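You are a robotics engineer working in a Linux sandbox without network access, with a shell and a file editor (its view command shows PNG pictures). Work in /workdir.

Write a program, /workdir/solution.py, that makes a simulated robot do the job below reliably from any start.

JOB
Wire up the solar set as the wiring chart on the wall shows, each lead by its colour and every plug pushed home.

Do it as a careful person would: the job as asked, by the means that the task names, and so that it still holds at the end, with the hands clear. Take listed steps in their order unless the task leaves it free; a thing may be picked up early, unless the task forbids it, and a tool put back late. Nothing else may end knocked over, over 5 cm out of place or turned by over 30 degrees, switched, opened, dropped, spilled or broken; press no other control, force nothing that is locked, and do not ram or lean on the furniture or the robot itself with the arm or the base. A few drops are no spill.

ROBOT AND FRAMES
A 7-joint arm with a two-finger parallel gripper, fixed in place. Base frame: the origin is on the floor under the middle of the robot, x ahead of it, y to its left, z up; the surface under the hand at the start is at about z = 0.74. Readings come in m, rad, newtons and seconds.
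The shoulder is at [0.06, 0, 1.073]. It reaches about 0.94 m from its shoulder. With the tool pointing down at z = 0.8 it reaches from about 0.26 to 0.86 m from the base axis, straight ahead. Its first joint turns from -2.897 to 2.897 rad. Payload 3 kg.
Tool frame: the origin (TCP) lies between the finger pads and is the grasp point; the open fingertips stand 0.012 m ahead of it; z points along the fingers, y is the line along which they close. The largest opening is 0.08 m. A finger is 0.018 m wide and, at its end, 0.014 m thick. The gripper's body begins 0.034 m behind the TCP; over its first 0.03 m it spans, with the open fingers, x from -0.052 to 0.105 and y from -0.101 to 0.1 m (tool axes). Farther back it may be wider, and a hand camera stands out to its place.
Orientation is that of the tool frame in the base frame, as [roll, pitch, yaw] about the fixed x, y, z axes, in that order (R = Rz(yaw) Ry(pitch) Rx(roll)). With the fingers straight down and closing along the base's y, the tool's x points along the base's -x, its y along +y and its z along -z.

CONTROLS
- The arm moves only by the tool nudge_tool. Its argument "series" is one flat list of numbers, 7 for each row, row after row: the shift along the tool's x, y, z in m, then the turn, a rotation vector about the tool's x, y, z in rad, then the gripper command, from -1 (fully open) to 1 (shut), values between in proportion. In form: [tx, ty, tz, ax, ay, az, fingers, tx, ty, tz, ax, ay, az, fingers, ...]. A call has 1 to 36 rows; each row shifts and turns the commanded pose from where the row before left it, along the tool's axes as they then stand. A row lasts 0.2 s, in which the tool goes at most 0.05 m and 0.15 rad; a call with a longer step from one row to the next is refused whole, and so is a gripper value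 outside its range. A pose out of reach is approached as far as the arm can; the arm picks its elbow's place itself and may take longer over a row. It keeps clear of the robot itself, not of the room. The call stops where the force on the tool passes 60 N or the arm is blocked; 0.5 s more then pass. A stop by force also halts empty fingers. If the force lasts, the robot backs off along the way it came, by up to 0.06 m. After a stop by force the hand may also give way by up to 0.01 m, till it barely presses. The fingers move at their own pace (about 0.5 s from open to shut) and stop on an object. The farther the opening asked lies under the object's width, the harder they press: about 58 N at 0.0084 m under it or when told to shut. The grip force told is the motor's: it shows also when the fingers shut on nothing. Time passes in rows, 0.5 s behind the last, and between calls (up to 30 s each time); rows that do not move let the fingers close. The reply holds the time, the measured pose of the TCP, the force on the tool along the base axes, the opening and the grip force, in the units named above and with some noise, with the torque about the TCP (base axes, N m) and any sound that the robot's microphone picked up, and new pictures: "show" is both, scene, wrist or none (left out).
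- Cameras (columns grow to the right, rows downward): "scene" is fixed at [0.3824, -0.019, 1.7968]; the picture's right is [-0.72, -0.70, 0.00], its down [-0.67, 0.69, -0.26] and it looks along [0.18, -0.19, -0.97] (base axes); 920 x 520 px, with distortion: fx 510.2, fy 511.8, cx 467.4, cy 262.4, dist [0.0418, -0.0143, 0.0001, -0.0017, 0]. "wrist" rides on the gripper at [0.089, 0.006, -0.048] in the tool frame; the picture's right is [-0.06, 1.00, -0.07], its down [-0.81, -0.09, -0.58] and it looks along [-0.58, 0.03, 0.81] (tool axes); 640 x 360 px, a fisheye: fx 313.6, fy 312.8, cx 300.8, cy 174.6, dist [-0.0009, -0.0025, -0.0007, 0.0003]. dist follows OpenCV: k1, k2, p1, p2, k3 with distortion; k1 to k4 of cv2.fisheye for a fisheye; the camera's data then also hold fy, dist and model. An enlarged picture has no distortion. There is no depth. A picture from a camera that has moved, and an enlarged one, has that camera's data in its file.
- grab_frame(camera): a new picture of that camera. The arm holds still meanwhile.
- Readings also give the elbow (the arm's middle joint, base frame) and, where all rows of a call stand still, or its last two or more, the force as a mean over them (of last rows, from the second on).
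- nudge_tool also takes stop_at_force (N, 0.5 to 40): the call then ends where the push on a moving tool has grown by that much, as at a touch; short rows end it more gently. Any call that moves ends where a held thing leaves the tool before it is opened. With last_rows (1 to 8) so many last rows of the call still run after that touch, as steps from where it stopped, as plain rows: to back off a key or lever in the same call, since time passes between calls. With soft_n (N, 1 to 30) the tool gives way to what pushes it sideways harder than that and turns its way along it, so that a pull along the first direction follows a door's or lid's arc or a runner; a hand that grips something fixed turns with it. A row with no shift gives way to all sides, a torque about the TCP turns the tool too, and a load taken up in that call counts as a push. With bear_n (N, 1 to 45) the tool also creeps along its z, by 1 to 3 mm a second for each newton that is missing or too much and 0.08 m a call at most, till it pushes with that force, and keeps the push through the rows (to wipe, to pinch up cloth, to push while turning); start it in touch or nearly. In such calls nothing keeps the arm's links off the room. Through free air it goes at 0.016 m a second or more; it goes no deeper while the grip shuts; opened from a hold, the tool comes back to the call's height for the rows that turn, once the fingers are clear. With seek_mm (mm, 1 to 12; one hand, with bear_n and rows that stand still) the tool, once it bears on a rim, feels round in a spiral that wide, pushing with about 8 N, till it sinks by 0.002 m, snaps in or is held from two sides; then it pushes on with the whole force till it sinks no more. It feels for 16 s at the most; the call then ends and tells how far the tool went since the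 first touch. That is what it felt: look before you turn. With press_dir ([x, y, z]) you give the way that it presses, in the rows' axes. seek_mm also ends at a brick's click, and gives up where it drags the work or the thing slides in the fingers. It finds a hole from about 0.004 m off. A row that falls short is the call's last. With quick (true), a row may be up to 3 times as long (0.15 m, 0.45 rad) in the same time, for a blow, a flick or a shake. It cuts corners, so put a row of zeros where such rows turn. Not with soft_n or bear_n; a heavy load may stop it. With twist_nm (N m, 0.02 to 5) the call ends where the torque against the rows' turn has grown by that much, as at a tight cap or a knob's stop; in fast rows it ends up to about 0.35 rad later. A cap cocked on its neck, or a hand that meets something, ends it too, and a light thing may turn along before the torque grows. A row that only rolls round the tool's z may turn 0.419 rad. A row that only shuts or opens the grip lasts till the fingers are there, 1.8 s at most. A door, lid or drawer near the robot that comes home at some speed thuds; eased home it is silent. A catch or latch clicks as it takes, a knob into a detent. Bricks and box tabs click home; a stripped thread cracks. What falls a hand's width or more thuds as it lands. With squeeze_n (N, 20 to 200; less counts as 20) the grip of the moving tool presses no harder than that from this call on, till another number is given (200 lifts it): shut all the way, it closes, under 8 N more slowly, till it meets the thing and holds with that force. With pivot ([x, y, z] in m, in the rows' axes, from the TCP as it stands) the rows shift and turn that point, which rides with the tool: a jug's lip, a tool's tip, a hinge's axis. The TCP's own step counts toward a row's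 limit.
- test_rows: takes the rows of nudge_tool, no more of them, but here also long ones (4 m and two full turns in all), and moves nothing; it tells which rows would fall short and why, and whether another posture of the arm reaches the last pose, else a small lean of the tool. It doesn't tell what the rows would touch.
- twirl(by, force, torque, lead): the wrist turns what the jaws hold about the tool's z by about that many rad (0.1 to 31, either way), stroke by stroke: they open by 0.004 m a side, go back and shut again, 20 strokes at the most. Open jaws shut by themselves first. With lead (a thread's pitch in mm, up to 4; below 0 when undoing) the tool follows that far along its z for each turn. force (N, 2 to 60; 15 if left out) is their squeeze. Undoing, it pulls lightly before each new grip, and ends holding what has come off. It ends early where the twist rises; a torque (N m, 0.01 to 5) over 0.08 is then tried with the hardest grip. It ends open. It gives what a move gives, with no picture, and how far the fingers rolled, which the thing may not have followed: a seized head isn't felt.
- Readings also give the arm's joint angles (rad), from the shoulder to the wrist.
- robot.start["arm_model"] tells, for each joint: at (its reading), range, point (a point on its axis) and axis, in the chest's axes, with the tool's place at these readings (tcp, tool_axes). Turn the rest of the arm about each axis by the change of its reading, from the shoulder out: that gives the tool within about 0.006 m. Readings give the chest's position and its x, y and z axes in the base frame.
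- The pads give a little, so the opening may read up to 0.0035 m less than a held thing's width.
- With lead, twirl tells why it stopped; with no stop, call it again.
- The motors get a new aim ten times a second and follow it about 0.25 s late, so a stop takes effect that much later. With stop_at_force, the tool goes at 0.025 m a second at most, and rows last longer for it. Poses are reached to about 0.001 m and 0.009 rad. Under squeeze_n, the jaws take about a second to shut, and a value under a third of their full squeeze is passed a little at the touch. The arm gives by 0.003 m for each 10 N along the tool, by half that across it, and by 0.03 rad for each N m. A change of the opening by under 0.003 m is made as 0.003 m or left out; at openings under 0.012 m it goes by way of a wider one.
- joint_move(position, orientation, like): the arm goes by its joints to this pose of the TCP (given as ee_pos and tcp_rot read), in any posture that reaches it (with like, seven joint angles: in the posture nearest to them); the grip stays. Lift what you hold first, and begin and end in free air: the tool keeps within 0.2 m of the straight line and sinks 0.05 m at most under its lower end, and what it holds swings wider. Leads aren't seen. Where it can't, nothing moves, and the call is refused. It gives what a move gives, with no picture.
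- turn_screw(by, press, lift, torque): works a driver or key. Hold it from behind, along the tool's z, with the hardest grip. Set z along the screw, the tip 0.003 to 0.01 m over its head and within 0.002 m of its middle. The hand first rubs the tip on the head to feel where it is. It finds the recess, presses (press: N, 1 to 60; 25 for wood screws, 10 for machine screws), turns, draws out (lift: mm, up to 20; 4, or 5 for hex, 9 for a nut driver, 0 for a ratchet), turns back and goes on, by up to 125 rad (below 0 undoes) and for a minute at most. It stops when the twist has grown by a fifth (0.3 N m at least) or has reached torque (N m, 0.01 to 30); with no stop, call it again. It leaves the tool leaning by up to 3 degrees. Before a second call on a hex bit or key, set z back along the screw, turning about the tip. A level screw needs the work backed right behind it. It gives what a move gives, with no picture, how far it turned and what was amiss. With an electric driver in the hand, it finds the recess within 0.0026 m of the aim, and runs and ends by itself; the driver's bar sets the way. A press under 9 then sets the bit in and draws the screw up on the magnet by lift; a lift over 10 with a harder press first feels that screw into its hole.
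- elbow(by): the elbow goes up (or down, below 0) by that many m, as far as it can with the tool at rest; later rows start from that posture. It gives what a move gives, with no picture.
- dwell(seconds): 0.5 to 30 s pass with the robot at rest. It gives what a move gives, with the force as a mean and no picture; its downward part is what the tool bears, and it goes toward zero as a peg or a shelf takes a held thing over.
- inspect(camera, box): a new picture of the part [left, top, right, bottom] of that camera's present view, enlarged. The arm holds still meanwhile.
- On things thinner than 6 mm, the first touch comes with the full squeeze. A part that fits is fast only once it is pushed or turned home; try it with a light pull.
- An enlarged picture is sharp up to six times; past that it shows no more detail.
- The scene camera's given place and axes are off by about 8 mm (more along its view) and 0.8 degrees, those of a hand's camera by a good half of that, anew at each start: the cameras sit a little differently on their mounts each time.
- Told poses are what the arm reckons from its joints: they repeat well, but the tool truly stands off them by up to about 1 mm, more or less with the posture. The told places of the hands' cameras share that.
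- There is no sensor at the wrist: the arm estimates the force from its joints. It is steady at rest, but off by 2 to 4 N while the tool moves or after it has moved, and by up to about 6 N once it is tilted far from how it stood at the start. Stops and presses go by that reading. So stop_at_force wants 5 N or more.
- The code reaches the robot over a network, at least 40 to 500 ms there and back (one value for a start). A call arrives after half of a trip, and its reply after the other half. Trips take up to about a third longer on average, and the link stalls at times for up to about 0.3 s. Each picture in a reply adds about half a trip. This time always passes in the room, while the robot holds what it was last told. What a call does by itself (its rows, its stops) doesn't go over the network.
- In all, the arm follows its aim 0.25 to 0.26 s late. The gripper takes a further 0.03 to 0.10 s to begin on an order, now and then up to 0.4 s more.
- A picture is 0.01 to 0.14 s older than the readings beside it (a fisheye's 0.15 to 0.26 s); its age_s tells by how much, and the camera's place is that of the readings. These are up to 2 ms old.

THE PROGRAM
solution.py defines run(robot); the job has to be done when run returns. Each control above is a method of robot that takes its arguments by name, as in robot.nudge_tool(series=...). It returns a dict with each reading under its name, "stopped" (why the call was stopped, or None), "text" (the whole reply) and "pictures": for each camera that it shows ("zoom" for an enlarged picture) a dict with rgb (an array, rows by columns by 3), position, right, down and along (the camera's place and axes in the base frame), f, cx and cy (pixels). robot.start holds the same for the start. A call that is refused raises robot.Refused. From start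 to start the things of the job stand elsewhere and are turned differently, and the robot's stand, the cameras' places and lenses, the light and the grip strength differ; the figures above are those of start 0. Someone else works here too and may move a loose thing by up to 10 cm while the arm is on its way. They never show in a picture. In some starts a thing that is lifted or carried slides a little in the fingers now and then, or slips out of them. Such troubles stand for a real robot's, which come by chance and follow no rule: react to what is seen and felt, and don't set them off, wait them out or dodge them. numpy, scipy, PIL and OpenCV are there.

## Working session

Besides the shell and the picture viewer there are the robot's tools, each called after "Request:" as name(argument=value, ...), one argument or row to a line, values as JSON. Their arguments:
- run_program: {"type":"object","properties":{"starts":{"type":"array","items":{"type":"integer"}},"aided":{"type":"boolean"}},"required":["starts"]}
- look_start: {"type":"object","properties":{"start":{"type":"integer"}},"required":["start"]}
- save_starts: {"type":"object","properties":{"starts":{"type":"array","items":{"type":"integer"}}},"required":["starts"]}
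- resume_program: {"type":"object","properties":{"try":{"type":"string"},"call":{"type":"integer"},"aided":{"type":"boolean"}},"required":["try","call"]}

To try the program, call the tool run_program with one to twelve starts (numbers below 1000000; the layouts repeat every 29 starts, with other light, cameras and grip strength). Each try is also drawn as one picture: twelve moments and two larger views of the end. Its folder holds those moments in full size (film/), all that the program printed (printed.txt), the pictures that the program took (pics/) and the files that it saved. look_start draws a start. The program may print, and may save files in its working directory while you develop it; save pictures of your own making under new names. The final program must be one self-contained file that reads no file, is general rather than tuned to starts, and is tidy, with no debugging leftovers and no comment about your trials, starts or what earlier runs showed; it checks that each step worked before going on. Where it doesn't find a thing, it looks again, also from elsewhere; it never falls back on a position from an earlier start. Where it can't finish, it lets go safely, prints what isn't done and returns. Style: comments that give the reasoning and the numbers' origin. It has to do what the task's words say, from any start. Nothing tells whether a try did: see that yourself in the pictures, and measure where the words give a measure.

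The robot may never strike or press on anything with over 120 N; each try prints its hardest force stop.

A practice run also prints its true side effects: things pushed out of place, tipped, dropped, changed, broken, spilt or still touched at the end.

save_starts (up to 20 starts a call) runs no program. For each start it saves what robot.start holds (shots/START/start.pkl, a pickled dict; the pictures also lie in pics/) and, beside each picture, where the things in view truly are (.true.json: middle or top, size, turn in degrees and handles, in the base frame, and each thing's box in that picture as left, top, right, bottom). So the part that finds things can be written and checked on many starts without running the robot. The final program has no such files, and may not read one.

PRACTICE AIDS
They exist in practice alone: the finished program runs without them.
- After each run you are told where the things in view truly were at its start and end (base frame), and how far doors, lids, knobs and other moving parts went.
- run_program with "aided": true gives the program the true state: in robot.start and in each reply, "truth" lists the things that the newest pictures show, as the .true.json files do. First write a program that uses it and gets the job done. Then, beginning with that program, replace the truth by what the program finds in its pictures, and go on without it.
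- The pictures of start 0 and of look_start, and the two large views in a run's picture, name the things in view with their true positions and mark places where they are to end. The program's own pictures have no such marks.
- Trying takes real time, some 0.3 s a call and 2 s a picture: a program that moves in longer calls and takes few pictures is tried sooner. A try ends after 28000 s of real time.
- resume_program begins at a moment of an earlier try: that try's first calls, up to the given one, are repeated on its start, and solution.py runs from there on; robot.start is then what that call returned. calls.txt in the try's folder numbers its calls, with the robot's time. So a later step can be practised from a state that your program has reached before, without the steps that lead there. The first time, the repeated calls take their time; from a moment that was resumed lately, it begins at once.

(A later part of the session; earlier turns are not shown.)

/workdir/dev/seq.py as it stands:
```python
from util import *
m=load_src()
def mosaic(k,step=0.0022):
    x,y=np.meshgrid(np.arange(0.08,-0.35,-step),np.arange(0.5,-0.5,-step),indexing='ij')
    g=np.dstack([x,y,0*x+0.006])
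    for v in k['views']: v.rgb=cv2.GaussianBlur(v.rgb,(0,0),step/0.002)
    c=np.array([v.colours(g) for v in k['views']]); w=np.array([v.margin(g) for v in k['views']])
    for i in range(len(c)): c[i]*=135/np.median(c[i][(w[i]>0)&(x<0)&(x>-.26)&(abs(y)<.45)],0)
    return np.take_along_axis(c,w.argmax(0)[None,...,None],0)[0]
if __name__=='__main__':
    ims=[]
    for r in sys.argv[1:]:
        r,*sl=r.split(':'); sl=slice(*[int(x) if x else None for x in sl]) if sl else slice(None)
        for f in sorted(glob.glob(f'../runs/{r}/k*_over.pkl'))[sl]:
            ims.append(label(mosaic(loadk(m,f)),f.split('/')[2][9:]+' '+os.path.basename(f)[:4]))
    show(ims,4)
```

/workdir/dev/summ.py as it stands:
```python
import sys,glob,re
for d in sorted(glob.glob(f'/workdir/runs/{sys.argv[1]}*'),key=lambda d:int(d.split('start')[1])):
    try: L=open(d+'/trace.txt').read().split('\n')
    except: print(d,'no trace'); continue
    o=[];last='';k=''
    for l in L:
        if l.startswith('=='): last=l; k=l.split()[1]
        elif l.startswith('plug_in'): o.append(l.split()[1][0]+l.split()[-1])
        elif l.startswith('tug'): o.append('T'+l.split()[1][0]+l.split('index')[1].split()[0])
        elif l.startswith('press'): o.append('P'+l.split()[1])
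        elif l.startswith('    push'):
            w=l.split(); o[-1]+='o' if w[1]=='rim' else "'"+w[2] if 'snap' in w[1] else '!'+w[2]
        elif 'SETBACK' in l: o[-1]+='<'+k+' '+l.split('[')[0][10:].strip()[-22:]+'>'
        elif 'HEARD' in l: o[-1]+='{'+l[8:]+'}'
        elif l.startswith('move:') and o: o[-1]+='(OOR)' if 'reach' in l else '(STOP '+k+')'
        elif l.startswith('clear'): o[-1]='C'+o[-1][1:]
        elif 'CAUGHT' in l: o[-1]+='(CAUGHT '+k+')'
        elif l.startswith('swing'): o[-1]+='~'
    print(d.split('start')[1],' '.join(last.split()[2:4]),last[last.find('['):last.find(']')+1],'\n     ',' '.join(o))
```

Request:
run_program(
  starts=[44,52,57,40,45,47,1,2,3,4,5,6],
)

```text
start 44: the program ran to its end; ended at 795 s after 418 calls; force stops 0; side effects: none; picture: runs/019_start44/film.png
truly, at the start (base frame, m): yellow lead middle [0.091, 0.461, 0.749]; yellow plug middle [-0.09, 0.541, 0.753], turned 17.0 degrees; yellow plug middle [0.228, 0.629, 0.753], turned 1.0 degrees; red lead middle [0.545, 0.447, 0.75]; red plug middle [0.681, 0.59, 0.753], turned 34.0 degrees; red plug middle [0.277, 0.445, 0.753], turned 76.0 degrees; white lead middle [0.41, 0.522, 0.75]; white plug middle [0.344, 0.609, 0.753], turned -21.0 degrees; white plug middle [0.517, 0.597, 0.753], turned -15.0 degrees; green lead middle [0.073, 0.526, 0.75]; green plug middle [0.064, 0.613, 0.753], turned 70.0 degrees; green plug middle [-0.039, 0.551, 0.753], turned 29.0 degrees
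truly, at the end (base frame, m): yellow lead middle [0.067, 0.542, 0.76]; yellow plug middle [-0.068, 0.676, 0.786], turned -2.0 degrees; yellow plug middle [0.198, 0.664, 0.786], turned -1.0 degrees; red lead middle [0.442, 0.528, 0.76]; red plug middle [0.592, 0.651, 0.786], turned -1.0 degrees; red plug middle [0.326, 0.659, 0.786], turned -3.0 degrees; white lead middle [0.16, 0.581, 0.773]; white plug middle [0.087, 0.669, 0.786], turned -2.0 degrees; white plug middle [0.241, 0.664, 0.786], turned -3.0 degrees; green lead middle [0.36, 0.574, 0.771]; green plug middle [0.437, 0.657, 0.786], turned -2.0 degrees; green plug middle [0.283, 0.661, 0.786], turned -3.0 degrees
home 8 fails 0

start 52: the program ran to its end; ended at 976 s after 455 calls; force stops 0; side effects: none; picture: runs/019_start52/film.png
truly, at the start (base frame, m): yellow lead middle [0.313, 0.452, 0.745]; yellow plug middle [0.245, 0.603, 0.749], turned -81.0 degrees; yellow plug middle [0.529, 0.464, 0.749], turned -35.0 degrees; red lead middle [0.611, 0.094, 0.744]; red plug middle [0.816, 0.032, 0.749], turned -64.0 degrees; red plug middle [0.607, 0.297, 0.749], turned -37.0 degrees; white lead middle [0.724, 0.119, 0.745]; white plug middle [0.631, 0.23, 0.749], turned 6.0 degrees; white plug middle [0.836, 0.161, 0.749], turned -8.0 degrees; green lead middle [0.438, 0.522, 0.745]; green plug middle [0.562, 0.549, 0.749], turned -18.0 degrees; green plug middle [0.354, 0.642, 0.749], turned 6.0 degrees
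truly, at the end (base frame, m): yellow lead middle [0.373, 0.454, 0.754]; yellow plug middle [0.36, 0.651, 0.781], turned -45.0 degrees; yellow plug middle [0.549, 0.465, 0.78], turned -44.0 degrees; red lead middle [0.644, 0.197, 0.756]; red plug middle [0.831, 0.189, 0.782], turned -44.0 degrees; red plug middle [0.642, 0.375, 0.781], turned -44.0 degrees; white lead middle [0.464, 0.429, 0.766]; white plug middle [0.47, 0.543, 0.781], turned -45.0 degrees; white plug middle [0.58, 0.435, 0.782], turned -44.0 degrees; green lead middle [0.601, 0.293, 0.767]; green plug middle [0.721, 0.298, 0.781], turned -44.0 degrees; green plug middle [0.61, 0.405, 0.782], turned -45.0 degrees
home 8 fails 0

start 57: the program ran to its end; ended at 776 s after 394 calls; force stops 0; side effects: none; picture: runs/019_start57/film.png
truly, at the start (base frame, m): yellow lead middle [0.322, 0.414, 0.74]; yellow plug middle [0.304, 0.601, 0.744], turned -61.0 degrees; yellow plug middle [0.525, 0.362, 0.744], turned -50.0 degrees; red lead middle [0.699, 0.253, 0.742]; red plug middle [0.848, 0.121, 0.744], turned -60.0 degrees; red plug middle [0.803, 0.429, 0.744], turned -82.0 degrees; white lead middle [0.631, 0.189, 0.74]; white plug middle [0.692, 0.309, 0.744], turned -81.0 degrees; white plug middle [0.719, 0.118, 0.744], turned -69.0 degrees; green lead middle [0.372, 0.411, 0.74]; green plug middle [0.494, 0.438, 0.744], turned -25.0 degrees; green plug middle [0.298, 0.532, 0.744], turned -4.0 degrees
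truly, at the end (base frame, m): yellow lead middle [0.373, 0.446, 0.751]; yellow plug middle [0.366, 0.634, 0.775], turned -45.0 degrees; yellow plug middle [0.555, 0.443, 0.775], turned -45.0 degrees; red lead middle [0.633, 0.175, 0.756]; red plug middle [0.833, 0.168, 0.775], turned -44.0 degrees; red plug middle [0.642, 0.357, 0.775], turned -45.0 degrees; white lead middle [0.635, 0.117, 0.742]; white plug middle [0.545, 0.208, 0.744], turned -19.0 degrees; white plug middle [0.762, 0.168, 0.744], turned -22.0 degrees; green lead middle [0.607, 0.271, 0.765]; green plug middle [0.723, 0.277, 0.774], turned -45.0 degrees; green plug middle [0.613, 0.386, 0.775], turned -45.0 degrees
home 6 fails 0

start 40: the program ran to its end; ended at 888 s after 476 calls; force stops 0; side effects: none; picture: runs/019_start40/film.png
truly, at the start (base frame, m): yellow lead middle [0.352, 0.465, 0.748]; yellow plug middle [0.327, 0.598, 0.752], turned -92.0 degrees; yellow plug middle [0.596, 0.361, 0.752], turned -108.0 degrees; red lead middle [0.634, 0.21, 0.749]; red plug middle [0.837, 0.075, 0.752], turned -81.0 degrees; red plug middle [0.617, 0.398, 0.752], turned -102.0 degrees; white lead middle [0.705, 0.174, 0.748]; white plug middle [0.757, 0.289, 0.752], turned -68.0 degrees; white plug middle [0.803, 0.136, 0.752], turned -59.0 degrees; green lead middle [0.447, 0.417, 0.748]; green plug middle [0.517, 0.459, 0.752], turned 18.0 degrees; green plug middle [0.385, 0.543, 0.752], turned -4.0 degrees
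truly, at the end (base frame, m): yellow lead middle [0.448, 0.449, 0.761]; yellow plug middle [0.447, 0.631, 0.788], turned -47.0 degrees; yellow plug middle [0.626, 0.444, 0.787], turned -47.0 degrees; red lead middle [0.72, 0.15, 0.759]; red plug middle [0.899, 0.15, 0.788], turned -47.0 degrees; red plug middle [0.722, 0.339, 0.787], turned -48.0 degrees; white lead middle [0.548, 0.399, 0.773]; white plug middle [0.555, 0.52, 0.788], turned -47.0 degrees; white plug middle [0.659, 0.409, 0.788], turned -46.0 degrees; green lead middle [0.677, 0.259, 0.773]; green plug middle [0.794, 0.263, 0.788], turned -47.0 degrees; green plug middle [0.691, 0.375, 0.788], turned -47.0 degrees
home 8 fails 0

start 45: the program ran to its end; ended at 838 s after 402 calls; force stops 0; side effects: none; picture: runs/019_start45/film.png
truly, at the start (base frame, m): yellow lead middle [0.353, 0.397, 0.752]; yellow plug middle [0.223, 0.591, 0.756], turned 0.0 degrees; yellow plug middle [0.555, 0.426, 0.756], turned -46.0 degrees; red lead middle [0.705, 0.194, 0.752]; red plug middle [0.929, 0.127, 0.756], turned -80.0 degrees; red plug middle [0.682, 0.388, 0.756], turned -53.0 degrees; white lead middle [0.704, 0.177, 0.755]; white plug middle [0.701, 0.246, 0.756], turned -72.0 degrees; white plug middle [0.84, 0.2, 0.756], turned -50.0 degrees; green lead middle [0.373, 0.545, 0.753]; green plug middle [0.497, 0.55, 0.756], turned -39.0 degrees; green plug middle [0.354, 0.667, 0.756], turned -39.0 degrees; camping cup middle [0.049, 0.612, 0.789], turned -33.0 degrees
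truly, at the end (base frame, m): yellow lead middle [0.416, 0.471, 0.762]; yellow plug middle [0.382, 0.66, 0.788], turned -41.0 degrees; yellow plug middle [0.586, 0.487, 0.787], turned -40.0 degrees; red lead middle [0.701, 0.225, 0.763]; red plug middle [0.886, 0.233, 0.788], turned -40.0 degrees; red plug middle [0.681, 0.405, 0.787], turned -40.0 degrees; white lead middle [0.502, 0.449, 0.773]; white plug middle [0.5, 0.559, 0.788], turned -41.0 degrees; white plug middle [0.617, 0.459, 0.787], turned -41.0 degrees; green lead middle [0.653, 0.318, 0.774]; green plug middle [0.768, 0.334, 0.787], turned -40.0 degrees; green plug middle [0.649, 0.432, 0.788], turned -41.0 degrees
home 8 fails 0

start 47: the program ran to its end; ended at 1737 s after 803 calls; force stops 0; side effects: none; picture: runs/019_start47/film.png
truly, at the start (base frame, m): yellow lead middle [0.634, 0.385, 0.744]; yellow plug middle [0.5, 0.446, 0.748], turned -43.0 degrees; yellow plug middle [0.803, 0.352, 0.748], turned 17.0 degrees; red lead middle [0.586, 0.034, 0.74]; red plug middle [0.754, -0.043, 0.748], turned -43.0 degrees; red plug middle [0.549, 0.287, 0.748], turned -16.0 degrees; white lead middle [0.569, 0.196, 0.745]; white plug middle [0.64, 0.315, 0.748], turned -74.0 degrees; white plug middle [0.654, 0.131, 0.748], turned -88.0 degrees; green lead middle [0.396, 0.351, 0.745]; green plug middle [0.498, 0.296, 0.748], turned -57.0 degrees; green plug middle [0.435, 0.482, 0.748], turned -56.0 degrees
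truly, at the end (base frame, m): yellow lead middle [0.435, 0.385, 0.799]; yellow plug middle [0.61, 0.364, 0.78], turned -48.0 degrees; yellow plug middle [0.429, 0.559, 0.781], turned 134.0 degrees; red lead middle [0.698, 0.087, 0.755]; red plug middle [0.882, 0.079, 0.78], turned -46.0 degrees; red plug middle [0.699, 0.273, 0.78], turned -47.0 degrees; white lead middle [0.522, 0.334, 0.765]; white plug middle [0.533, 0.445, 0.78], turned -48.0 degrees; white plug middle [0.64, 0.334, 0.78], turned -46.0 degrees; green lead middle [0.664, 0.186, 0.765]; green plug middle [0.775, 0.192, 0.78], turned -46.0 degrees; green plug middle [0.669, 0.304, 0.781], turned -47.0 degrees
home 8 fails 1

start 1: the program ran to its end; ended at 965 s after 474 calls; force stops 0; side effects: none; picture: runs/019_start1/film.png
truly, at the start (base frame, m): yellow lead middle [0.025, 0.399, 0.745]; yellow plug middle [-0.161, 0.475, 0.75], turned 1.0 degrees; yellow plug middle [0.173, 0.545, 0.75], turned 30.0 degrees; red lead middle [0.387, 0.449, 0.746]; red plug middle [0.552, 0.568, 0.75], turned -1.0 degrees; red plug middle [0.227, 0.576, 0.75], turned -2.0 degrees; white lead middle [0.373, 0.408, 0.748]; white plug middle [0.292, 0.515, 0.75], turned 1.0 degrees; white plug middle [0.485, 0.464, 0.75], turned -18.0 degrees; green lead middle [-0.001, 0.472, 0.746]; green plug middle [0.125, 0.494, 0.75], turned -25.0 degrees; green plug middle [-0.079, 0.597, 0.75], turned -2.0 degrees
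truly, at the end (base frame, m): yellow lead middle [0.018, 0.484, 0.757]; yellow plug middle [-0.115, 0.612, 0.784], turned 1.0 degrees; yellow plug middle [0.147, 0.619, 0.784], turned 2.0 degrees; red lead middle [0.408, 0.496, 0.757]; red plug middle [0.545, 0.626, 0.784], turned 1.0 degrees; red plug middle [0.283, 0.622, 0.784], turned 1.0 degrees; white lead middle [0.118, 0.531, 0.77]; white plug middle [0.04, 0.616, 0.784], turned 1.0 degrees; white plug middle [0.192, 0.62, 0.784], turned 1.0 degrees; green lead middle [0.317, 0.536, 0.769]; green plug middle [0.39, 0.624, 0.784], turned 1.0 degrees; green plug middle [0.238, 0.621, 0.785], turned 2.0 degrees
home 8 fails 3

start 2: the program ran to its end; ended at 1003 s after 488 calls; force stops 0; side effects: none; picture: runs/019_start2/film.png
truly, at the start (base frame, m): yellow lead middle [0.407, 0.409, 0.743]; yellow plug middle [0.236, 0.608, 0.747], turned 28.0 degrees; yellow plug middle [0.532, 0.411, 0.747], turned 28.0 degrees; red lead middle [0.623, 0.179, 0.743]; red plug middle [0.804, 0.109, 0.747], turned -75.0 degrees; red plug middle [0.673, 0.36, 0.747], turned -66.0 degrees; white lead middle [0.62, 0.158, 0.746]; white plug middle [0.587, 0.26, 0.747], turned -41.0 degrees; white plug middle [0.751, 0.19, 0.747], turned -45.0 degrees; green lead middle [0.432, 0.479, 0.744]; green plug middle [0.545, 0.479, 0.747], turned -34.0 degrees; green plug middle [0.409, 0.613, 0.747], turned -22.0 degrees
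truly, at the end (base frame, m): yellow lead middle [0.435, 0.485, 0.753]; yellow plug middle [0.442, 0.67, 0.778], turned -49.0 degrees; yellow plug middle [0.618, 0.466, 0.777], turned -47.0 degrees; red lead middle [0.693, 0.193, 0.753]; red plug middle [0.878, 0.174, 0.777], turned -49.0 degrees; red plug middle [0.699, 0.375, 0.777], turned -49.0 degrees; white lead middle [0.531, 0.437, 0.765]; white plug middle [0.543, 0.552, 0.778], turned -50.0 degrees; white plug middle [0.645, 0.436, 0.778], turned -50.0 degrees; green lead middle [0.659, 0.292, 0.765]; green plug middle [0.775, 0.29, 0.778], turned -48.0 degrees; green plug middle [0.672, 0.405, 0.778], turned -49.0 degrees
home 8 fails 5

start 3: the program ran to its end; ended at 815 s after 429 calls; force stops 0; side effects: none; picture: runs/019_start3/film.png
truly, at the start (base frame, m): yellow lead middle [0.364, 0.381, 0.75]; yellow plug middle [0.234, 0.611, 0.754], turned 4.0 degrees; yellow plug middle [0.533, 0.34, 0.754], turned 6.0 degrees; red lead middle [0.507, 0.294, 0.749]; red plug middle [0.715, 0.186, 0.754], turned -93.0 degrees; red plug middle [0.529, 0.492, 0.754], turned -61.0 degrees; white lead middle [0.686, 0.148, 0.751]; white plug middle [0.639, 0.245, 0.754], turned -23.0 degrees; white plug middle [0.753, 0.225, 0.754], turned 11.0 degrees; green lead middle [0.357, 0.512, 0.753]; green plug middle [0.457, 0.558, 0.754], turned -26.0 degrees; green plug middle [0.351, 0.616, 0.754], turned -59.0 degrees
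truly, at the end (base frame, m): yellow lead middle [0.349, 0.491, 0.761]; yellow plug middle [0.342, 0.674, 0.789], turned -43.0 degrees; yellow plug middle [0.536, 0.499, 0.789], turned -42.0 degrees; red lead middle [0.631, 0.303, 0.772]; red plug middle [0.829, 0.228, 0.789], turned -43.0 degrees; red plug middle [0.638, 0.405, 0.789], turned -43.0 degrees; white lead middle [0.456, 0.452, 0.774]; white plug middle [0.457, 0.57, 0.789], turned -43.0 degrees; white plug middle [0.569, 0.466, 0.789], turned -42.0 degrees; green lead middle [0.61, 0.314, 0.772]; green plug middle [0.714, 0.333, 0.789], turned -43.0 degrees; green plug middle [0.604, 0.436, 0.789], turned -43.0 degrees
home 8 fails 1

start 4: the program ran to its end; ended at 1100 s after 559 calls; force stops 0; side effects: none; picture: runs/019_start4/film.png
truly, at the start (base frame, m): yellow lead middle [0.409, -0.023, 0.72]; yellow plug middle [0.49, 0.154, 0.752], turned -79.0 degrees; yellow plug middle [0.551, -0.158, 0.752], turned -80.0 degrees; red lead middle [0.498, -0.465, 0.739]; red plug middle [0.62, -0.568, 0.752], turned -47.0 degrees; red plug middle [0.597, -0.267, 0.752], turned -55.0 degrees; white lead middle [0.445, -0.304, 0.742]; white plug middle [0.48, -0.214, 0.752], turned -90.0 degrees; white plug middle [0.561, -0.366, 0.752], turned -91.0 degrees; green lead middle [0.589, -0.003, 0.748]; green plug middle [0.684, -0.089, 0.751], turned -77.0 degrees; green plug middle [0.634, 0.131, 0.751], turned -59.0 degrees; camping cup middle [0.517, 0.37, 0.783], turned -91.0 degrees
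truly, at the end (base frame, m): yellow lead middle [0.557, 0.019, 0.759]; yellow plug middle [0.665, 0.171, 0.785], turned -84.0 degrees; yellow plug middle [0.694, -0.092, 0.785], turned -84.0 degrees; red lead middle [0.597, -0.362, 0.759]; red plug middle [0.736, -0.486, 0.785], turned -84.0 degrees; red plug middle [0.708, -0.223, 0.785], turned -84.0 degrees; white lead middle [0.613, -0.073, 0.773]; white plug middle [0.681, 0.017, 0.785], turned -84.0 degrees; white plug middle [0.699, -0.136, 0.785], turned -82.0 degrees; green lead middle [0.626, -0.262, 0.77]; green plug middle [0.72, -0.331, 0.785], turned -84.0 degrees; green plug middle [0.703, -0.179, 0.786], turned -84.0 degrees
home 8 fails 2

start 5: the program ran to its end; ended at 773 s after 410 calls; force stops 0; side effects: none; picture: runs/019_start5/film.png
truly, at the start (base frame, m): yellow lead middle [0.52, 0.113, 0.747]; yellow plug middle [0.597, 0.285, 0.751], turned -90.0 degrees; yellow plug middle [0.668, -0.015, 0.751], turned -65.0 degrees; red lead middle [0.609, -0.225, 0.747]; red plug middle [0.721, -0.391, 0.751], turned -97.0 degrees; red plug middle [0.748, -0.078, 0.751], turned -86.0 degrees; white lead middle [0.667, -0.27, 0.748]; white plug middle [0.709, -0.144, 0.751], turned -63.0 degrees; white plug middle [0.774, -0.331, 0.751], turned -67.0 degrees; green lead middle [0.645, 0.147, 0.748]; green plug middle [0.685, 0.025, 0.751], turned -102.0 degrees; green plug middle [0.754, 0.234, 0.751], turned -95.0 degrees
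truly, at the end (base frame, m): yellow lead middle [0.616, 0.13, 0.758]; yellow plug middle [0.73, 0.276, 0.784], turned -85.0 degrees; yellow plug middle [0.757, 0.013, 0.784], turned -84.0 degrees; red lead middle [0.656, -0.249, 0.758]; red plug middle [0.795, -0.381, 0.784], turned -85.0 degrees; red plug middle [0.77, -0.117, 0.785], turned -84.0 degrees; white lead middle [0.667, 0.037, 0.771]; white plug middle [0.745, 0.122, 0.784], turned -85.0 degrees; white plug middle [0.76, -0.031, 0.785], turned -84.0 degrees; green lead middle [0.688, -0.156, 0.768]; green plug middle [0.781, -0.226, 0.784], turned -84.0 degrees; green plug middle [0.765, -0.074, 0.785], turned -84.0 degrees
home 8 fails 0

start 6: the program ran to its end; ended at 1034 s after 511 calls; force stops 0; side effects: none; picture: runs/019_start6/film.png
truly, at the start (base frame, m): 
truly, at the end (base frame, m): yellow lead middle [0.433, 0.402, 0.75]; yellow plug middle [0.423, 0.589, 0.774], turned -44.0 degrees; yellow plug middle [0.614, 0.402, 0.774], turned -43.0 degrees; red lead middle [0.727, 0.129, 0.753]; red plug middle [0.897, 0.131, 0.774], turned -70.0 degrees; red plug middle [0.704, 0.315, 0.774], turned -43.0 degrees; white lead middle [0.537, 0.363, 0.762]; white plug middle [0.533, 0.48, 0.775], turned -43.0 degrees; white plug middle [0.643, 0.373, 0.776], turned -44.0 degrees; green lead middle [0.668, 0.231, 0.762]; green plug middle [0.785, 0.238, 0.775], turned -44.0 degrees; green plug middle [0.673, 0.344, 0.775], turned -44.0 degrees
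home 8 fails 1
```

```bash
cd /workdir/dev; python summ.py 019
```

```text
1 t=963 YWYWGRGR [-1, 5, 1, 4, -1, 1, 0, 1] 
      r7'15 Cw1 r5'14 Cg1 y2'14 Ty1~~~<k22  cannot follow the way> Ty1~~~<k23  cannot follow the way> Ty5 y0'14 Cg1 Cw1 w1'15 w3'14 g6(OOR)<k36 a pose is out of reach>(OOR) g6'14 Tg9 g4'15
2 t=1001 YWYWGRGR [1, 3, 2, 3, 1, 2, 0, 0] 
      r7'7 Cw1 r5'5 y2'4 y0'5 Cg1 Cw1 g6'10 g4!46<k29 e plug did not go home> g4'10 w1(OOR)<k35 a pose is out of reach>(OOR) P1<k38 t hold the plug's body> P1<k39 t hold the plug's body> P1<k40 t hold the plug's body> Tw9 w1'5 w3'7
3 t=814 YWYWGRGR [-1, 3, 0, 5, 0, 0, 0, -1] 
      Tg3 y0'13 Cr3 y2'14 r7'14 r5'16 Cw1 Cg1 w1'11 w3'10 g6~~~<k33  cannot follow the way> Tg1 g6'5 Tg9 g4'17
4 t=1100 YWYWGRGR [0, 3, 0, 3, -1, 0, 0, 1] 
      y0(OOR)<k11 came down on something> r5'19 Tr13 r7'21 Ty1 y0'25 Cg3 y2'20 g6'44 Tg11 Tg9 Tg1 Tg5 g4'19 w1'16 Tw9 Tw1 Tw1 w3!48<k44 e plug did not go home> w3'22
5 t=772 YWYWGRGR [0, 5, 0, 4, -1, -1, -1, 0] 
      r7'13 Cw1 r5'14 Cg1 y2'13 y0'12 Cg1 Cw1 w1'13 Tw9 w3'13 g6'12 Tg11 g4'11
6 t=1032 YWYWGRGR [-1, -2, 0, 1, 0, 0, -1, -1] 
      Tw1 y0'24 y2'21 r5'29 Tr21 Tr1 Tr1 r7!51<k24 e plug did not go home> r7'23 Tg7 Cw1 g6'24 Tg1 g4'17 w1'31 Tw11 w3'35
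40 t=888 YWYWGRGR [0, -2, 1, -1, 0, 1, -1, -1] 
      Tw1 Tg1 r7'28 Tr1 r5'21 y2'18 Ty17 y0'37 Cg1 Cw1 w1'29 Tw1 Tw1 w3'33 g6'26 Tg17 g4'31
44 t=794 YWYWGRGR [-1, 3, 1, 4, 1, 2, -1, -1] 
      Tg5 y0'26 y2'20 Cw1 r5'15 Tr21 r7'16 Cg1 w1'25 Tw11 w3'17 g6'21 Tg9 g4'22
45 t=836 YWYWGRGR [0, -1, 1, 0, 1, 2, 0, 1] 
      r5'9 Tr9 r7'11 y2'9 Ty1 y0'6 Tg3 Cw1 g6'15 Tg1 g4'8 w1'11 Tw9 w3'10
47 t=1736 YWYWGRGR [0, 6, 3, 6, 1, 1, 0, 1] 
      r7'12 Tr1 r5'10 Ty7 Ty9 Ty11 Tw1 Cg1 Ty17 Ty9(STOP k24) Ty17 Ty7 g6'12 Tg21 Cw19 Tg1 Cw9 g4'17 w3'12 Tw1 w1'15 Ty11 Ty1 y0<k46  along as the tool got> y2'11 Ty1 Ty1 Ty13 Ty1 Ty1 Ty1 Ty1 Ty9 Ty1 y0'16
52 t=975 YWYWGRGR [-1, -2, 1, -2, 0, -1, -1, -1] 
      Tg13 Tg1 y2'12 Ty17 y0'14 r5'9 Tr9 r7'30 Cw1 g6'24 Tg1 g4'18 w1'15 Tw9 Tw1 w3'17
57 t=775 Y.Y.GRGR [0, 0, 0, 0, 0, 0] 
      Tw5 y0'27 Cg1 y2'25 Tr51 Tr7 r5'27 Tr13 g6'30 Tg9 g4'23 Tr0 r7'24
```

```bash
cd /workdir/dev; python seq.py 019_start{1,2,3,4,5,6,40,44,45,47,52}:-1: 019_start57:0:13; grep -v "push\|^$" ../runs/019_start57/trace.txt | cut -c1-200 | tail -8
```

```text
  tug end 0.0108 31.1
== k35 t=701 Y.Y.GRG. out [-1, 0, -1, -1, -1] r(-95,-329,16,0.12) w(-189,-92,1,0.09) w(-102,-281,-1,0.17)
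plug_in red [-0.0954 -0.3295] 17 -> 7
  close [(array([-0.7,  0.7]), 1, 0.06)]
  grip [ 0.9  1.4 -0.1] open -1.2 roll 0 [-0.059, 0.913, 0.194, 1.618, 0.656, 0.459, -1.628]
== k38 t=764 Y.Y.GRGR out [-1, 0, -1, -1, -1, -1] w(-187,-96,23,0.09) w(-61,-279,18,0.16)
== k39 t=768 Y.Y.GRGR out [-1, -1, -2, -1, -2, -1] w(-187,-97,19,0.15) w(-61,-280,17,0.18)
== k40 t=775 Y.Y.GRGR out [0, 0, 0, 0, 0, 0] w(-187,-96,25,0.10) w(-62,-279,20,0.13)
```

View /workdir/tmp/m.jpg

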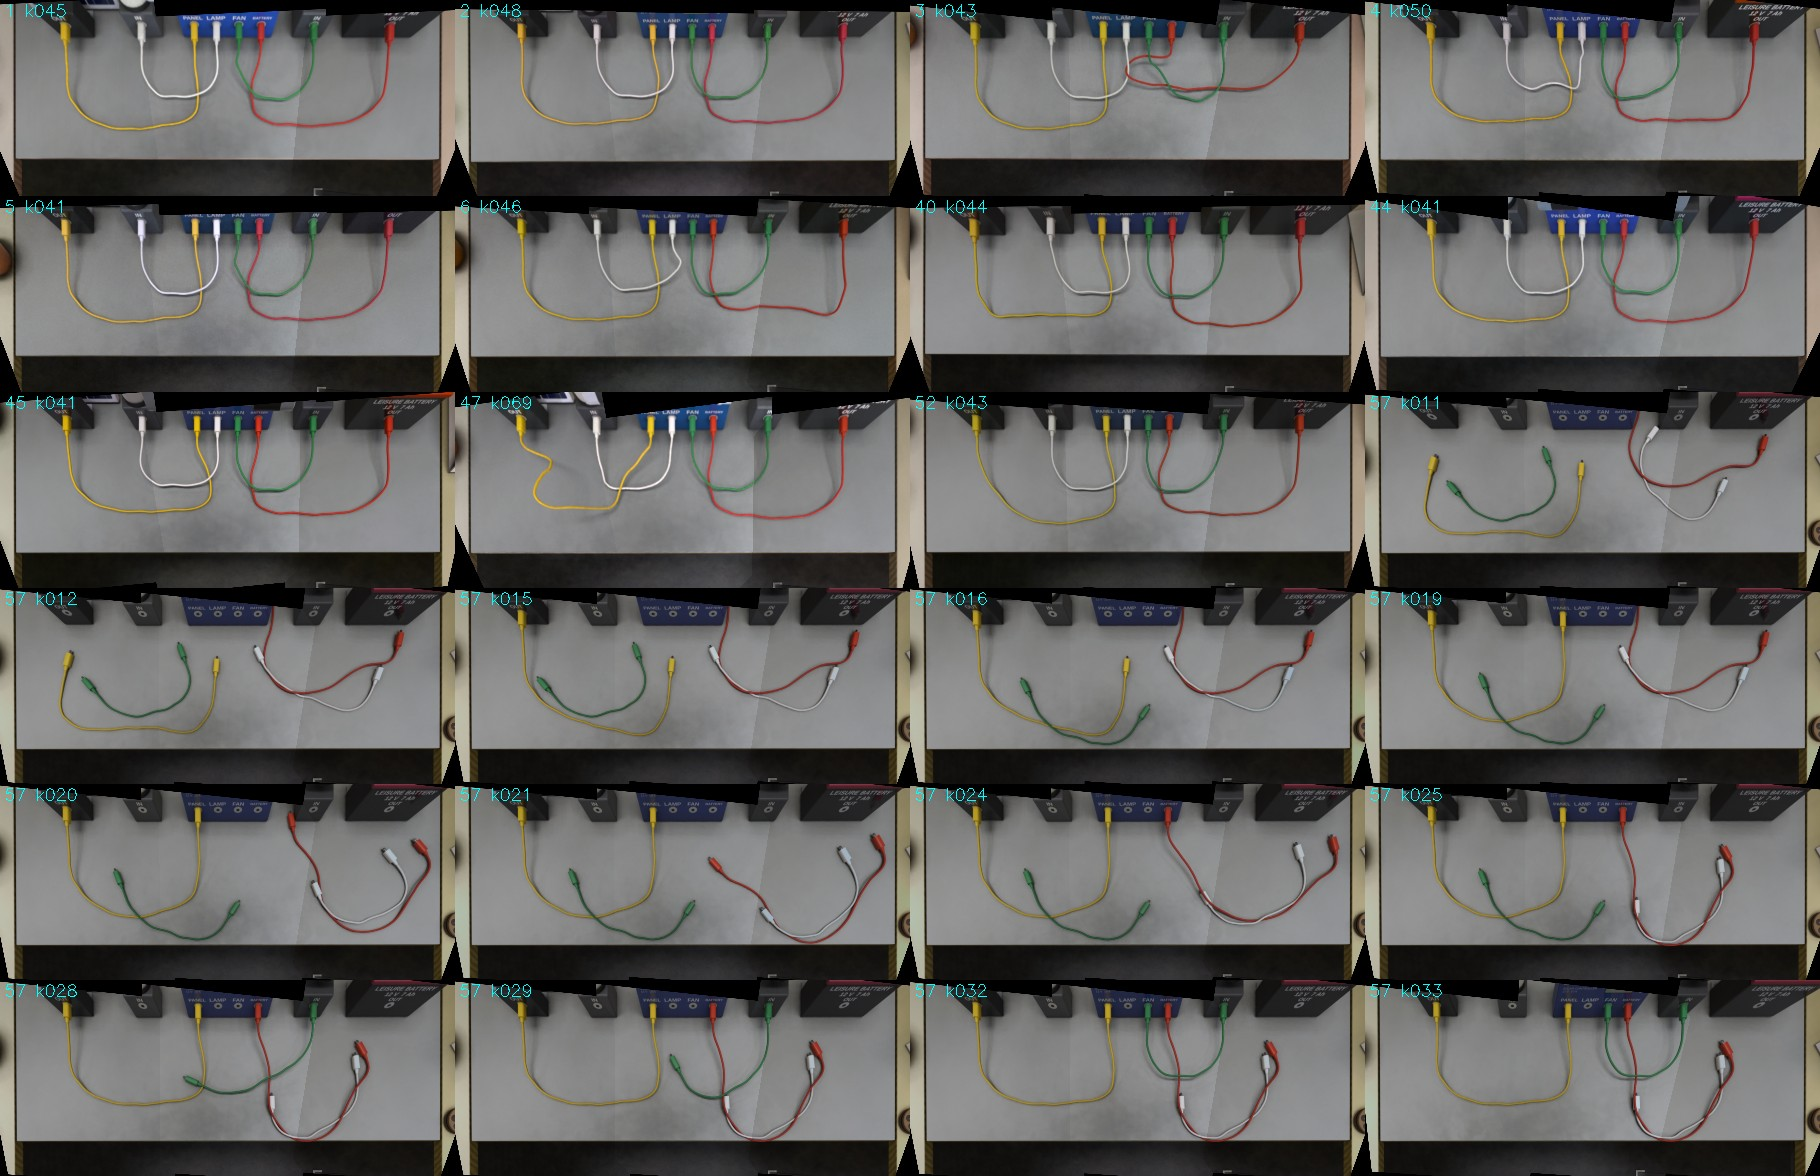

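```bash
cd /workdir/dev; python seq.py 019_start57:-4:-2 019_start47:3:12 019_start47:21:34; grep "^tug yellow\|^plug_in yellow\|SETB\|^==" ../runs/019_start47/trace.txt | sed 's/out \[.*\] //' | cut -c1-130 | awk '/^==/{h=$2" "$5" "$6;next}{print h" | "$0}' | tr -s ' '
```

```text
k18 y(-38,199,4,0.11) y(6,106) | tug yellow end [0.007 0.107] index 7 spot [-0.028 0.104] goal [-0.14 0.09] [ 2. 2. 28. 4.] avoid []
k19 y(-106,157,0,0.08) y(9,139) | tug yellow end [0.01 0.14] index 9 spot [-0.033 0.13 ] goal [-0.14 0.09] [ 5. 5. 28. 14.] avoid []
k20 y(-120,155,-24,0.32) y(10,128) | tug yellow end [0.01 0.13] index 11 spot [-0.035 0.161] goal [-0.14 0.05] [-20. -20. 28. 48.] avoid []
k23 y(-155,136,17,0.34) y(12,113) | tug yellow end [0.012 0.115] index 17 spot [-0.035 0.185] goal [-0.185 0.11 ] [-26. -26. 28. 28.] avoid []
k24 y(-238,193) y(-65,140,90,0.11) | tug yellow end [-0.066 0.141] index 9 spot [-0.075 0.099] goal [-0.14 0.1 ] [ 26. 26. 10. -61.] avoid []
k25 y(-249,240) y(-180,114,114,0.25) | tug yellow end [-0.18 0.115] index 17 spot [-0.187 0.183] goal [-0.23 0.27] [-51. -51. 28. -22.] avoid []
k26 y(-244,241) y(-90,93,14,0.39) | tug yellow end [-0.09 0.093] index 7 spot [-0.105 0.118] goal [-0.14 0.13] [-48. -48. 10. 48.] avoid []
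k44 y(-297,105) y(-147,22,-164,0.11) | tug yellow end [-0.298 0.105] index 11 spot [-0.256 0.083] goal [-0.14 0.18] [209. 29. 10. -4.] avoid []
k45 y(-169,227) y(-150,56,165,0.08) | tug yellow end [-0.15 0.057] index 1 spot [-0.145 0.057] goal [-0.17 0.02] [191. 11. 10. 99.] avoid []
k46 y(-84,94,-22,0.10) y(-168,10,-110,0.08) | plug_in yellow [-0.0848 0.0947] -22 -> 0
k46 y(-84,94,-22,0.10) y(-168,10,-110,0.08) | SETBACK stopped in row 5: the force on the tool changed by as much as was asked; the commanded pose now lies on the row's line, 
k48 y(-93,170,3,0.10) y(-170,41,-105,0.08) | plug_in yellow [-0.171 0.0414] -106 -> 2
k51 y(-89,165,42,0.08) | tug yellow end [-0.09 0.165] index 1 spot [-0.094 0.161] goal [-0.095 0.13 ] [ 18. 18. 10. -18.] avoid []
k52 y(-83,132,29,0.09) | tug yellow end [-0.084 0.133] index 1 spot [-0.089 0.131] goal [-0.095 0.11 ] [ 4. 4. 10. -4.] avoid []
k53 y(-291,199) | tug yellow end [-0.291 0.199] index 13 spot [-0.256 0.149] goal [-0.14 0.12] [147. -33. 10. 5.] avoid []
k56 y(-240,189) | tug yellow end [-0.24 0.188] index 1 spot [-0.235 0.187] goal [-0.14 0.26] [149. -31. 10. 67.] avoid []
k59 y(-239,191) | tug yellow end [-0.239 0.191] index 1 spot [-0.235 0.188] goal [-0.125 0.25 ] [146. -34. 10. 62.] avoid []
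k61 y(-83,110,34,0.10) | tug yellow end [-0.084 0.111] index 1 spot [-0.088 0.107] goal [-0.095 0.09 ] [ 10. 10. 10. -10.] avoid []
k62 y(-171,226) | tug yellow end [-0.172 0.227] index 1 spot [-0.17 0.222] goal [-0.215 0.15 ] [121. 121. 10. -60.] avoid []
k63 y(-299,126) | tug yellow end [-0.299 0.127] index 9 spot [-0.258 0.112] goal [-0.17 0.23] [168. -12. 10. 51.] avoid []
k64 y(-147,177,140,0.09) | tug yellow end [-0.148 0.177] index 1 spot [-0.143 0.177] goal [-0.17 0.13] [141. -39. 10. -71.] avoid []
k66 y(-170,130,76,0.10) | plug_in yellow [-0.1702 0.1304] 77 -> 0
```

View /workdir/tmp/m.jpg

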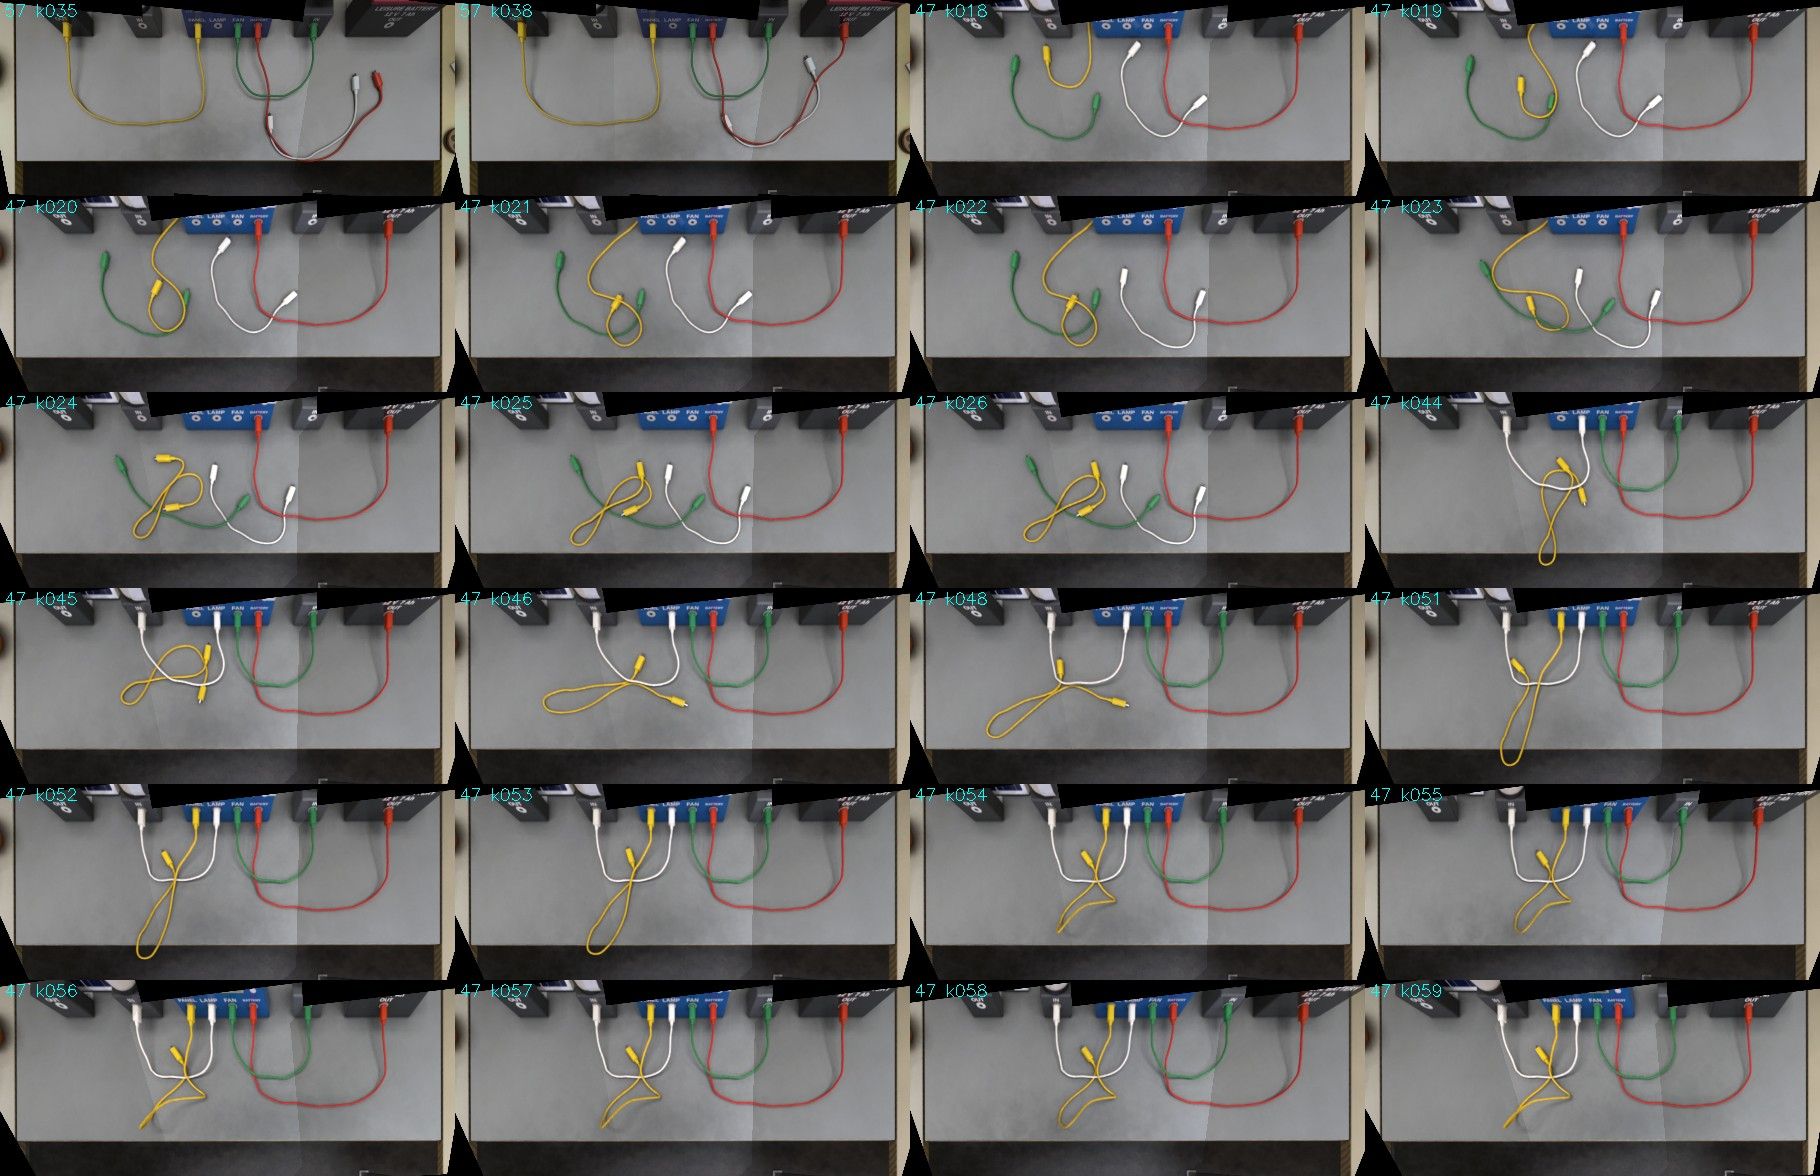

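```bash
cd /workdir/runs; sec(){ awk -v k="$2" '/^==/{p=($2==k)} p' $1/trace.txt | grep -v "^$" | sed 's/out \[.*\] //; s/(1 is at the shoulder)//g; s/another posture of the arm reaches the last pose/AP/; s/out of reach, approached as far as the arm can/OOR/' | cut -c1-${3:-260} | tr -s ' '; }; sec 019_start1 k22; sec 019_start1 k36; sec 019_start2 k35; sec 019_start2 k38; sec 019_start3 k33; sec 019_start4 k11; echo; sec 019_start2 k29 420; sec 019_start4 k44 420; sec 019_start6 k24 420;  grep -h "push snap 44" 019_start4/trace.txt
```

```text
== k22 t=342 ..Y..R.R y(-150,379,2,0.16) g(-31,293,-4,0.17) g(-115,128,-3,0.12) w(-114,-128,-10,0.10) w(-152,-268,1,0.11)
tug yellow end [-0.15 0.379] index 1 spot [-0.155 0.379] goal [-0.155 0.33 ] [ 27. 27. 28. -27.] avoid []
test_rows: would fall short: row 2, 3, 4, 5, 6, 7 (row 2: the arm would meet the robot's body; short by 0.115 m and 0.0 rad; AP) [1.208, -0.29, 0.014, 2.11, -0.093, 1.56, -0.361]
swing 0
test_rows: would fall short: row 2, 3, 4, 5, 6, 7 (row 2: the arm would meet the robot's body; short by 0.115 m and 0.0 rad; AP) [1.73, -0.579, 0.056, 2.651, 0.291, 0.62, -0.485]
swing 1
joint_move refused
test_rows: would fall short: row 2, 3, 4, 5, 6 (row 2: the arm would meet the robot's body; short by 0.115 m and 0.0 rad; AP) [1.728, -0.579, 0.056, 2.649, 0.29, 0.623, -0.483]
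swing -1
test_rows: would fall short: row 2, 3, 4, 5, 6, 7 (row 2: the arm would meet the robot's body; short by 0.115 m and 0.0 rad; AP) [2.224, -0.639, -0.438, 2.66, -0.236, 0.599, -0.106]
 SETBACK the arm cannot follow the way [-0.2 0.2643 0.3799] [ 1.0265 1.1774 -1. ] 0.0242
== k36 t=732 YWYW.R.R g(-69,257,0,0.16) g(-206,55,-35,0.09)
plug_in green [-0.2067 0.0551] -36 -> 6
 close [(array([0.1, 0.1]), 0, 0.03)]
 grip [-2.7 0.4 -1.5] open -1.4 roll 0 [-1.031, -0.677, 2.491, 2.742, -0.159, -0.564, 0.845]
move: None ['OOR: row 10 (row 10: joint 3, 6 at its end ; short by 0.02 m and 0.017 rad)'] [-2.14, -0.761, 2.834, 1.775, -1.944, -0.578, 1.344]
 SETBACK a pose is out of reach [-0.1425 -0.1733 0.0737] [ 1.0131 0.5776 -1.1 ] 0.012
test_rows: would fall short: row 1, 2 (row 1: joint 3, 6 at its end ; short by 0.023 m and 0.017 rad; AP) [-2.183, -0.866, 2.876, 1.778, -1.773, -0.534, 1.147]
test_rows: would fall short: row 1, 2 (row 1: joint 3, 6 at its end ; short by 0.023 m and 0.017 rad; AP) [-2.183, -0.866, 2.876, 1.778, -1.773, -0.534, 1.147]
test_rows: would fall short: row 1, 2 (row 1: joint 3, 6 at its end ; short by 0.023 m and 0.017 rad; AP) [-2.183, -0.866, 2.876, 1.778, -1.773, -0.534, 1.147]
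move: None ['OOR: row 3 (row 3: joint 3, 6 at its end ; short by 0.023 m and 0.017 rad)'] [-2.136, -0.707, 2.836, 1.784, -2.012, -0.581, 1.41]
== k35 t=670 Y.Y.GRGR w(-208,-44,34,0.07) w(-86,-231,0,0.10)
plug_in white [-0.2082 -0.0449] 34 -> 1
 close [(array([-0. , 0.1]), 1, 0.05)]
 grip [0.4 0.2 0.1] open -1.4 roll 0 [0.295, 0.581, 0.201, 2.206, 1.4, 0.271, -2.246]
move: None ['OOR: row 1 (row 1: joint 5, 6 at its end ; short by 0.004 m and 0.0 rad)'] [0.855, 1.141, 0.098, 0.955, 2.848, -0.585, -2.782]
 SETBACK a pose is out of reach [-0.034 0.1743 0.0488] [-2.1941 -2.3315 -2. ] 0.0106
test_rows: would fall short: row 1, 2 (row 1: joint 5, 6 at its end ; short by 0.048 m and 0.0 rad; AP) [0.853, 1.141, 0.105, 0.955, 2.84, -0.579, -2.779]
test_rows: would fall short: row 1 (row 1: joint 5, 6 at its end ; short by 0.048 m and 0.0 rad; AP) [0.853, 1.141, 0.105, 0.955, 2.84, -0.579, -2.779]
test_rows: would fall short: row 1, 2 (row 1: joint 5, 6 at its end ; short by 0.048 m and 0.0 rad; AP) [0.853, 1.141, 0.105, 0.955, 2.84, -0.579, -2.779]
move: None ['OOR: row 1 (row 1: joint 5, 6 at its end ; short by 0.012 m and 0.0 rad)'] [0.85, 1.073, 0.112, 1.021, 2.824, -0.576, -2.763]
== k38 t=733 YwY.GRGR w(-152,-82,-72,0.06)
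press 1
 SETBACK the fingers do not hold the plug's body [-0.0378 0.175 0.0476] [-0.2866 0.627 2.91 ] 0.0
== k33 t=592 YWYW.R.R g(-71,265,-11,0.17) g(-208,76,-44,0.13)
plug_in green [-0.2082 0.0762] -45 -> 6
 close [(array([0.3, 0.2]), 0, 0.04)]
test_rows: would fall short: row 7, 8 (row 7: joint 6, 7 at its end ; short by 0.027 m and 0.0 rad; AP) [0.695, 0.157, 0.134, 1.902, -0.026, 1.22, 0.009]
swing 0
test_rows: would fall short: row 7, 8 (row 7: joint 6, 7 at its end ; short by 0.027 m and 0.0 rad; AP) [1.009, -0.323, -0.126, 2.372, -0.557, 0.829, 1.164]
swing 1
test_rows: would fall short: row 7, 8 (row 7: joint 3, 6 at its end ; short by 0.037 m and 0.0 rad; AP) [0.024, -0.468, 0.784, 2.402, -0.012, 0.716, 0.773]
swing -1
joint_move refused
test_rows: would fall short: row 7, 8 (row 7: joint 3, 6 at its end ; short by 0.037 m and 0.0 rad; AP) [0.03, -0.471, 0.78, 2.402, -0.012, 0.719, 0.773]
 SETBACK the arm cannot follow the way [-0.2003 0.0608 0.3808] [-1.5257 -0.8498 -0.3 ] 0.0245
== k11 t=49 ........ y(-189,333,5,0.23) y(-162,16,3,0.13) g(-49,294,26,0.13) g(-23,70,7,0.07) r(-129,-97,27,0.09) r(-140,-399,35,0.13) w(-239,-32,-7,0.09) w(-175,-192,-9,0.13)
plug_in yellow [-0.1899 0.3337] 6 -> 0
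 close [(array([-0. , -0.6]), -1, 0.12)]
move: None ['OOR: row 3 (row 3: joint 3, 6 at its end ; short by 0.003 m and 0.017 rad)'] [-2.457, -0.562, 2.855, 2.71, -0.04, -0.571, 0.319]
 SETBACK the hand came down on something [-0.2043 0.3331 0.0209] [ 1.5657 1.4383 -0.5 ] 0.0235

== k29 t=514 Y.Y..RGR g(-96,91,62,0.14) w(-208,-44,34,0.07) w(-86,-230,0,0.09)
plug_in green [-0.0961 0.0917] 63 -> 4
 close [(array([-0.8, -0.2]), 0, 0.09)]
 grip [-2.2 0.7 0.5] open -1.1 roll 0 [0.145, 0.84, 0.539, 1.953, 0.258, 0.307, -1.553]
 push stuck 46 [ 3.9 -1. 1.9] -10.1:0/1 -8.2:1/1 -6.3:2/1 -5.0:3/1 -3.7:8/2 -3.3:13/2 -2.8:15/2 -2.1:20/3 -2.1:21/2 -2.0:26/1 -1.1:28/1 0.5:31/1 0.9:35/2 2.4:37/2 3.0:41/3 3.1:41/1 3.6:46/2 3.7:46/0 3.9:46/0
 SETBACK the plug did not go home [-0.1102 0.0088 0.0799] [0.5559 0.176 1.5 ] 0.0109
== k44 t=952 YWY.GRGR w(-165,7,-73,0.06)
plug_in white [-0.1657 0.0076] -73 -> 3
 close [(array([-0.3, 0.3]), 1, 0.07)]
 grip [-0.6 0.9 -0.9] open -1.0 roll 0 [0.529, 0.719, -0.792, 2.424, -0.648, -0.105, 1.737]
 push stuck 48 [0.3 0.6 0.2] -10.0:0/0 -8.0:2/1 -7.1:3/0 -6.2:7/1 -5.7:11/1 -4.7:17/2 -4.2:21/3 -4.2:21/1 -4.2:26/2 -3.7:31/1 -3.2:34/2 -3.1:40/1 -0.8:36/1 -0.8:41/1 -0.5:48/1 -0.4:47/0 0.3:48/1
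 SETBACK the plug did not go home [-0.1694 -0.0074 0.081 ] [ 1.6993 0.8201 -1.3 ] 0.0118
== k24 t=420 Y.Y..R.. g(-87,239,-9,0.14) g(-37,106,14,0.08) r(-169,-336,-47,0.10) w(-107,-118,-14,0.08) w(-125,-306,-18,0.13)
plug_in red [-0.1699 -0.3364] -47 -> 7
 close [(array([-0. , 1.4]), -2, 0.05)]
 grip [-0.6 1.3 -1.7] open -0.9 roll 0 [0.145, 0.909, -0.093, 1.773, 0.257, -0.017, -0.086]
 push stuck 51 [ 0.2 -0.6 0.7] -9.1:0/0 -8.0:0/1 -6.5:0/1 -5.3:2/3 -4.6:8/5 -4.6:6/1 -4.5:12/2 -4.2:16/3 -4.2:16/2 -3.7:23/2 -3.4:27/2 -2.9:30/3 -2.9:32/0 -2.9:35/2 -2.0:38/1 0.1:40/2 0.1:43/2 0.2:51/4 0.2:47/0 0.2:47/0
 SETBACK the plug did not go home [-0.139 -0.359 0.0786] [-2.2041 -0.5931 -2.1 ] 0.0114
    push snap 44 [ 1.7  0.7 -0.7] -9.7:0/0 -7.8:0/0 -6.9:4/3 -5.7:7/4 -5.7:8/1 -4.9:10/2 -4.7:15/2 -4.4:19/2 -4.0:23/2 -3.7:26/2 -3.1:30/1 -2.5:35/1 -0.9:36/1 0.3:38/0 0.4:44/1 1.7:44/1
```

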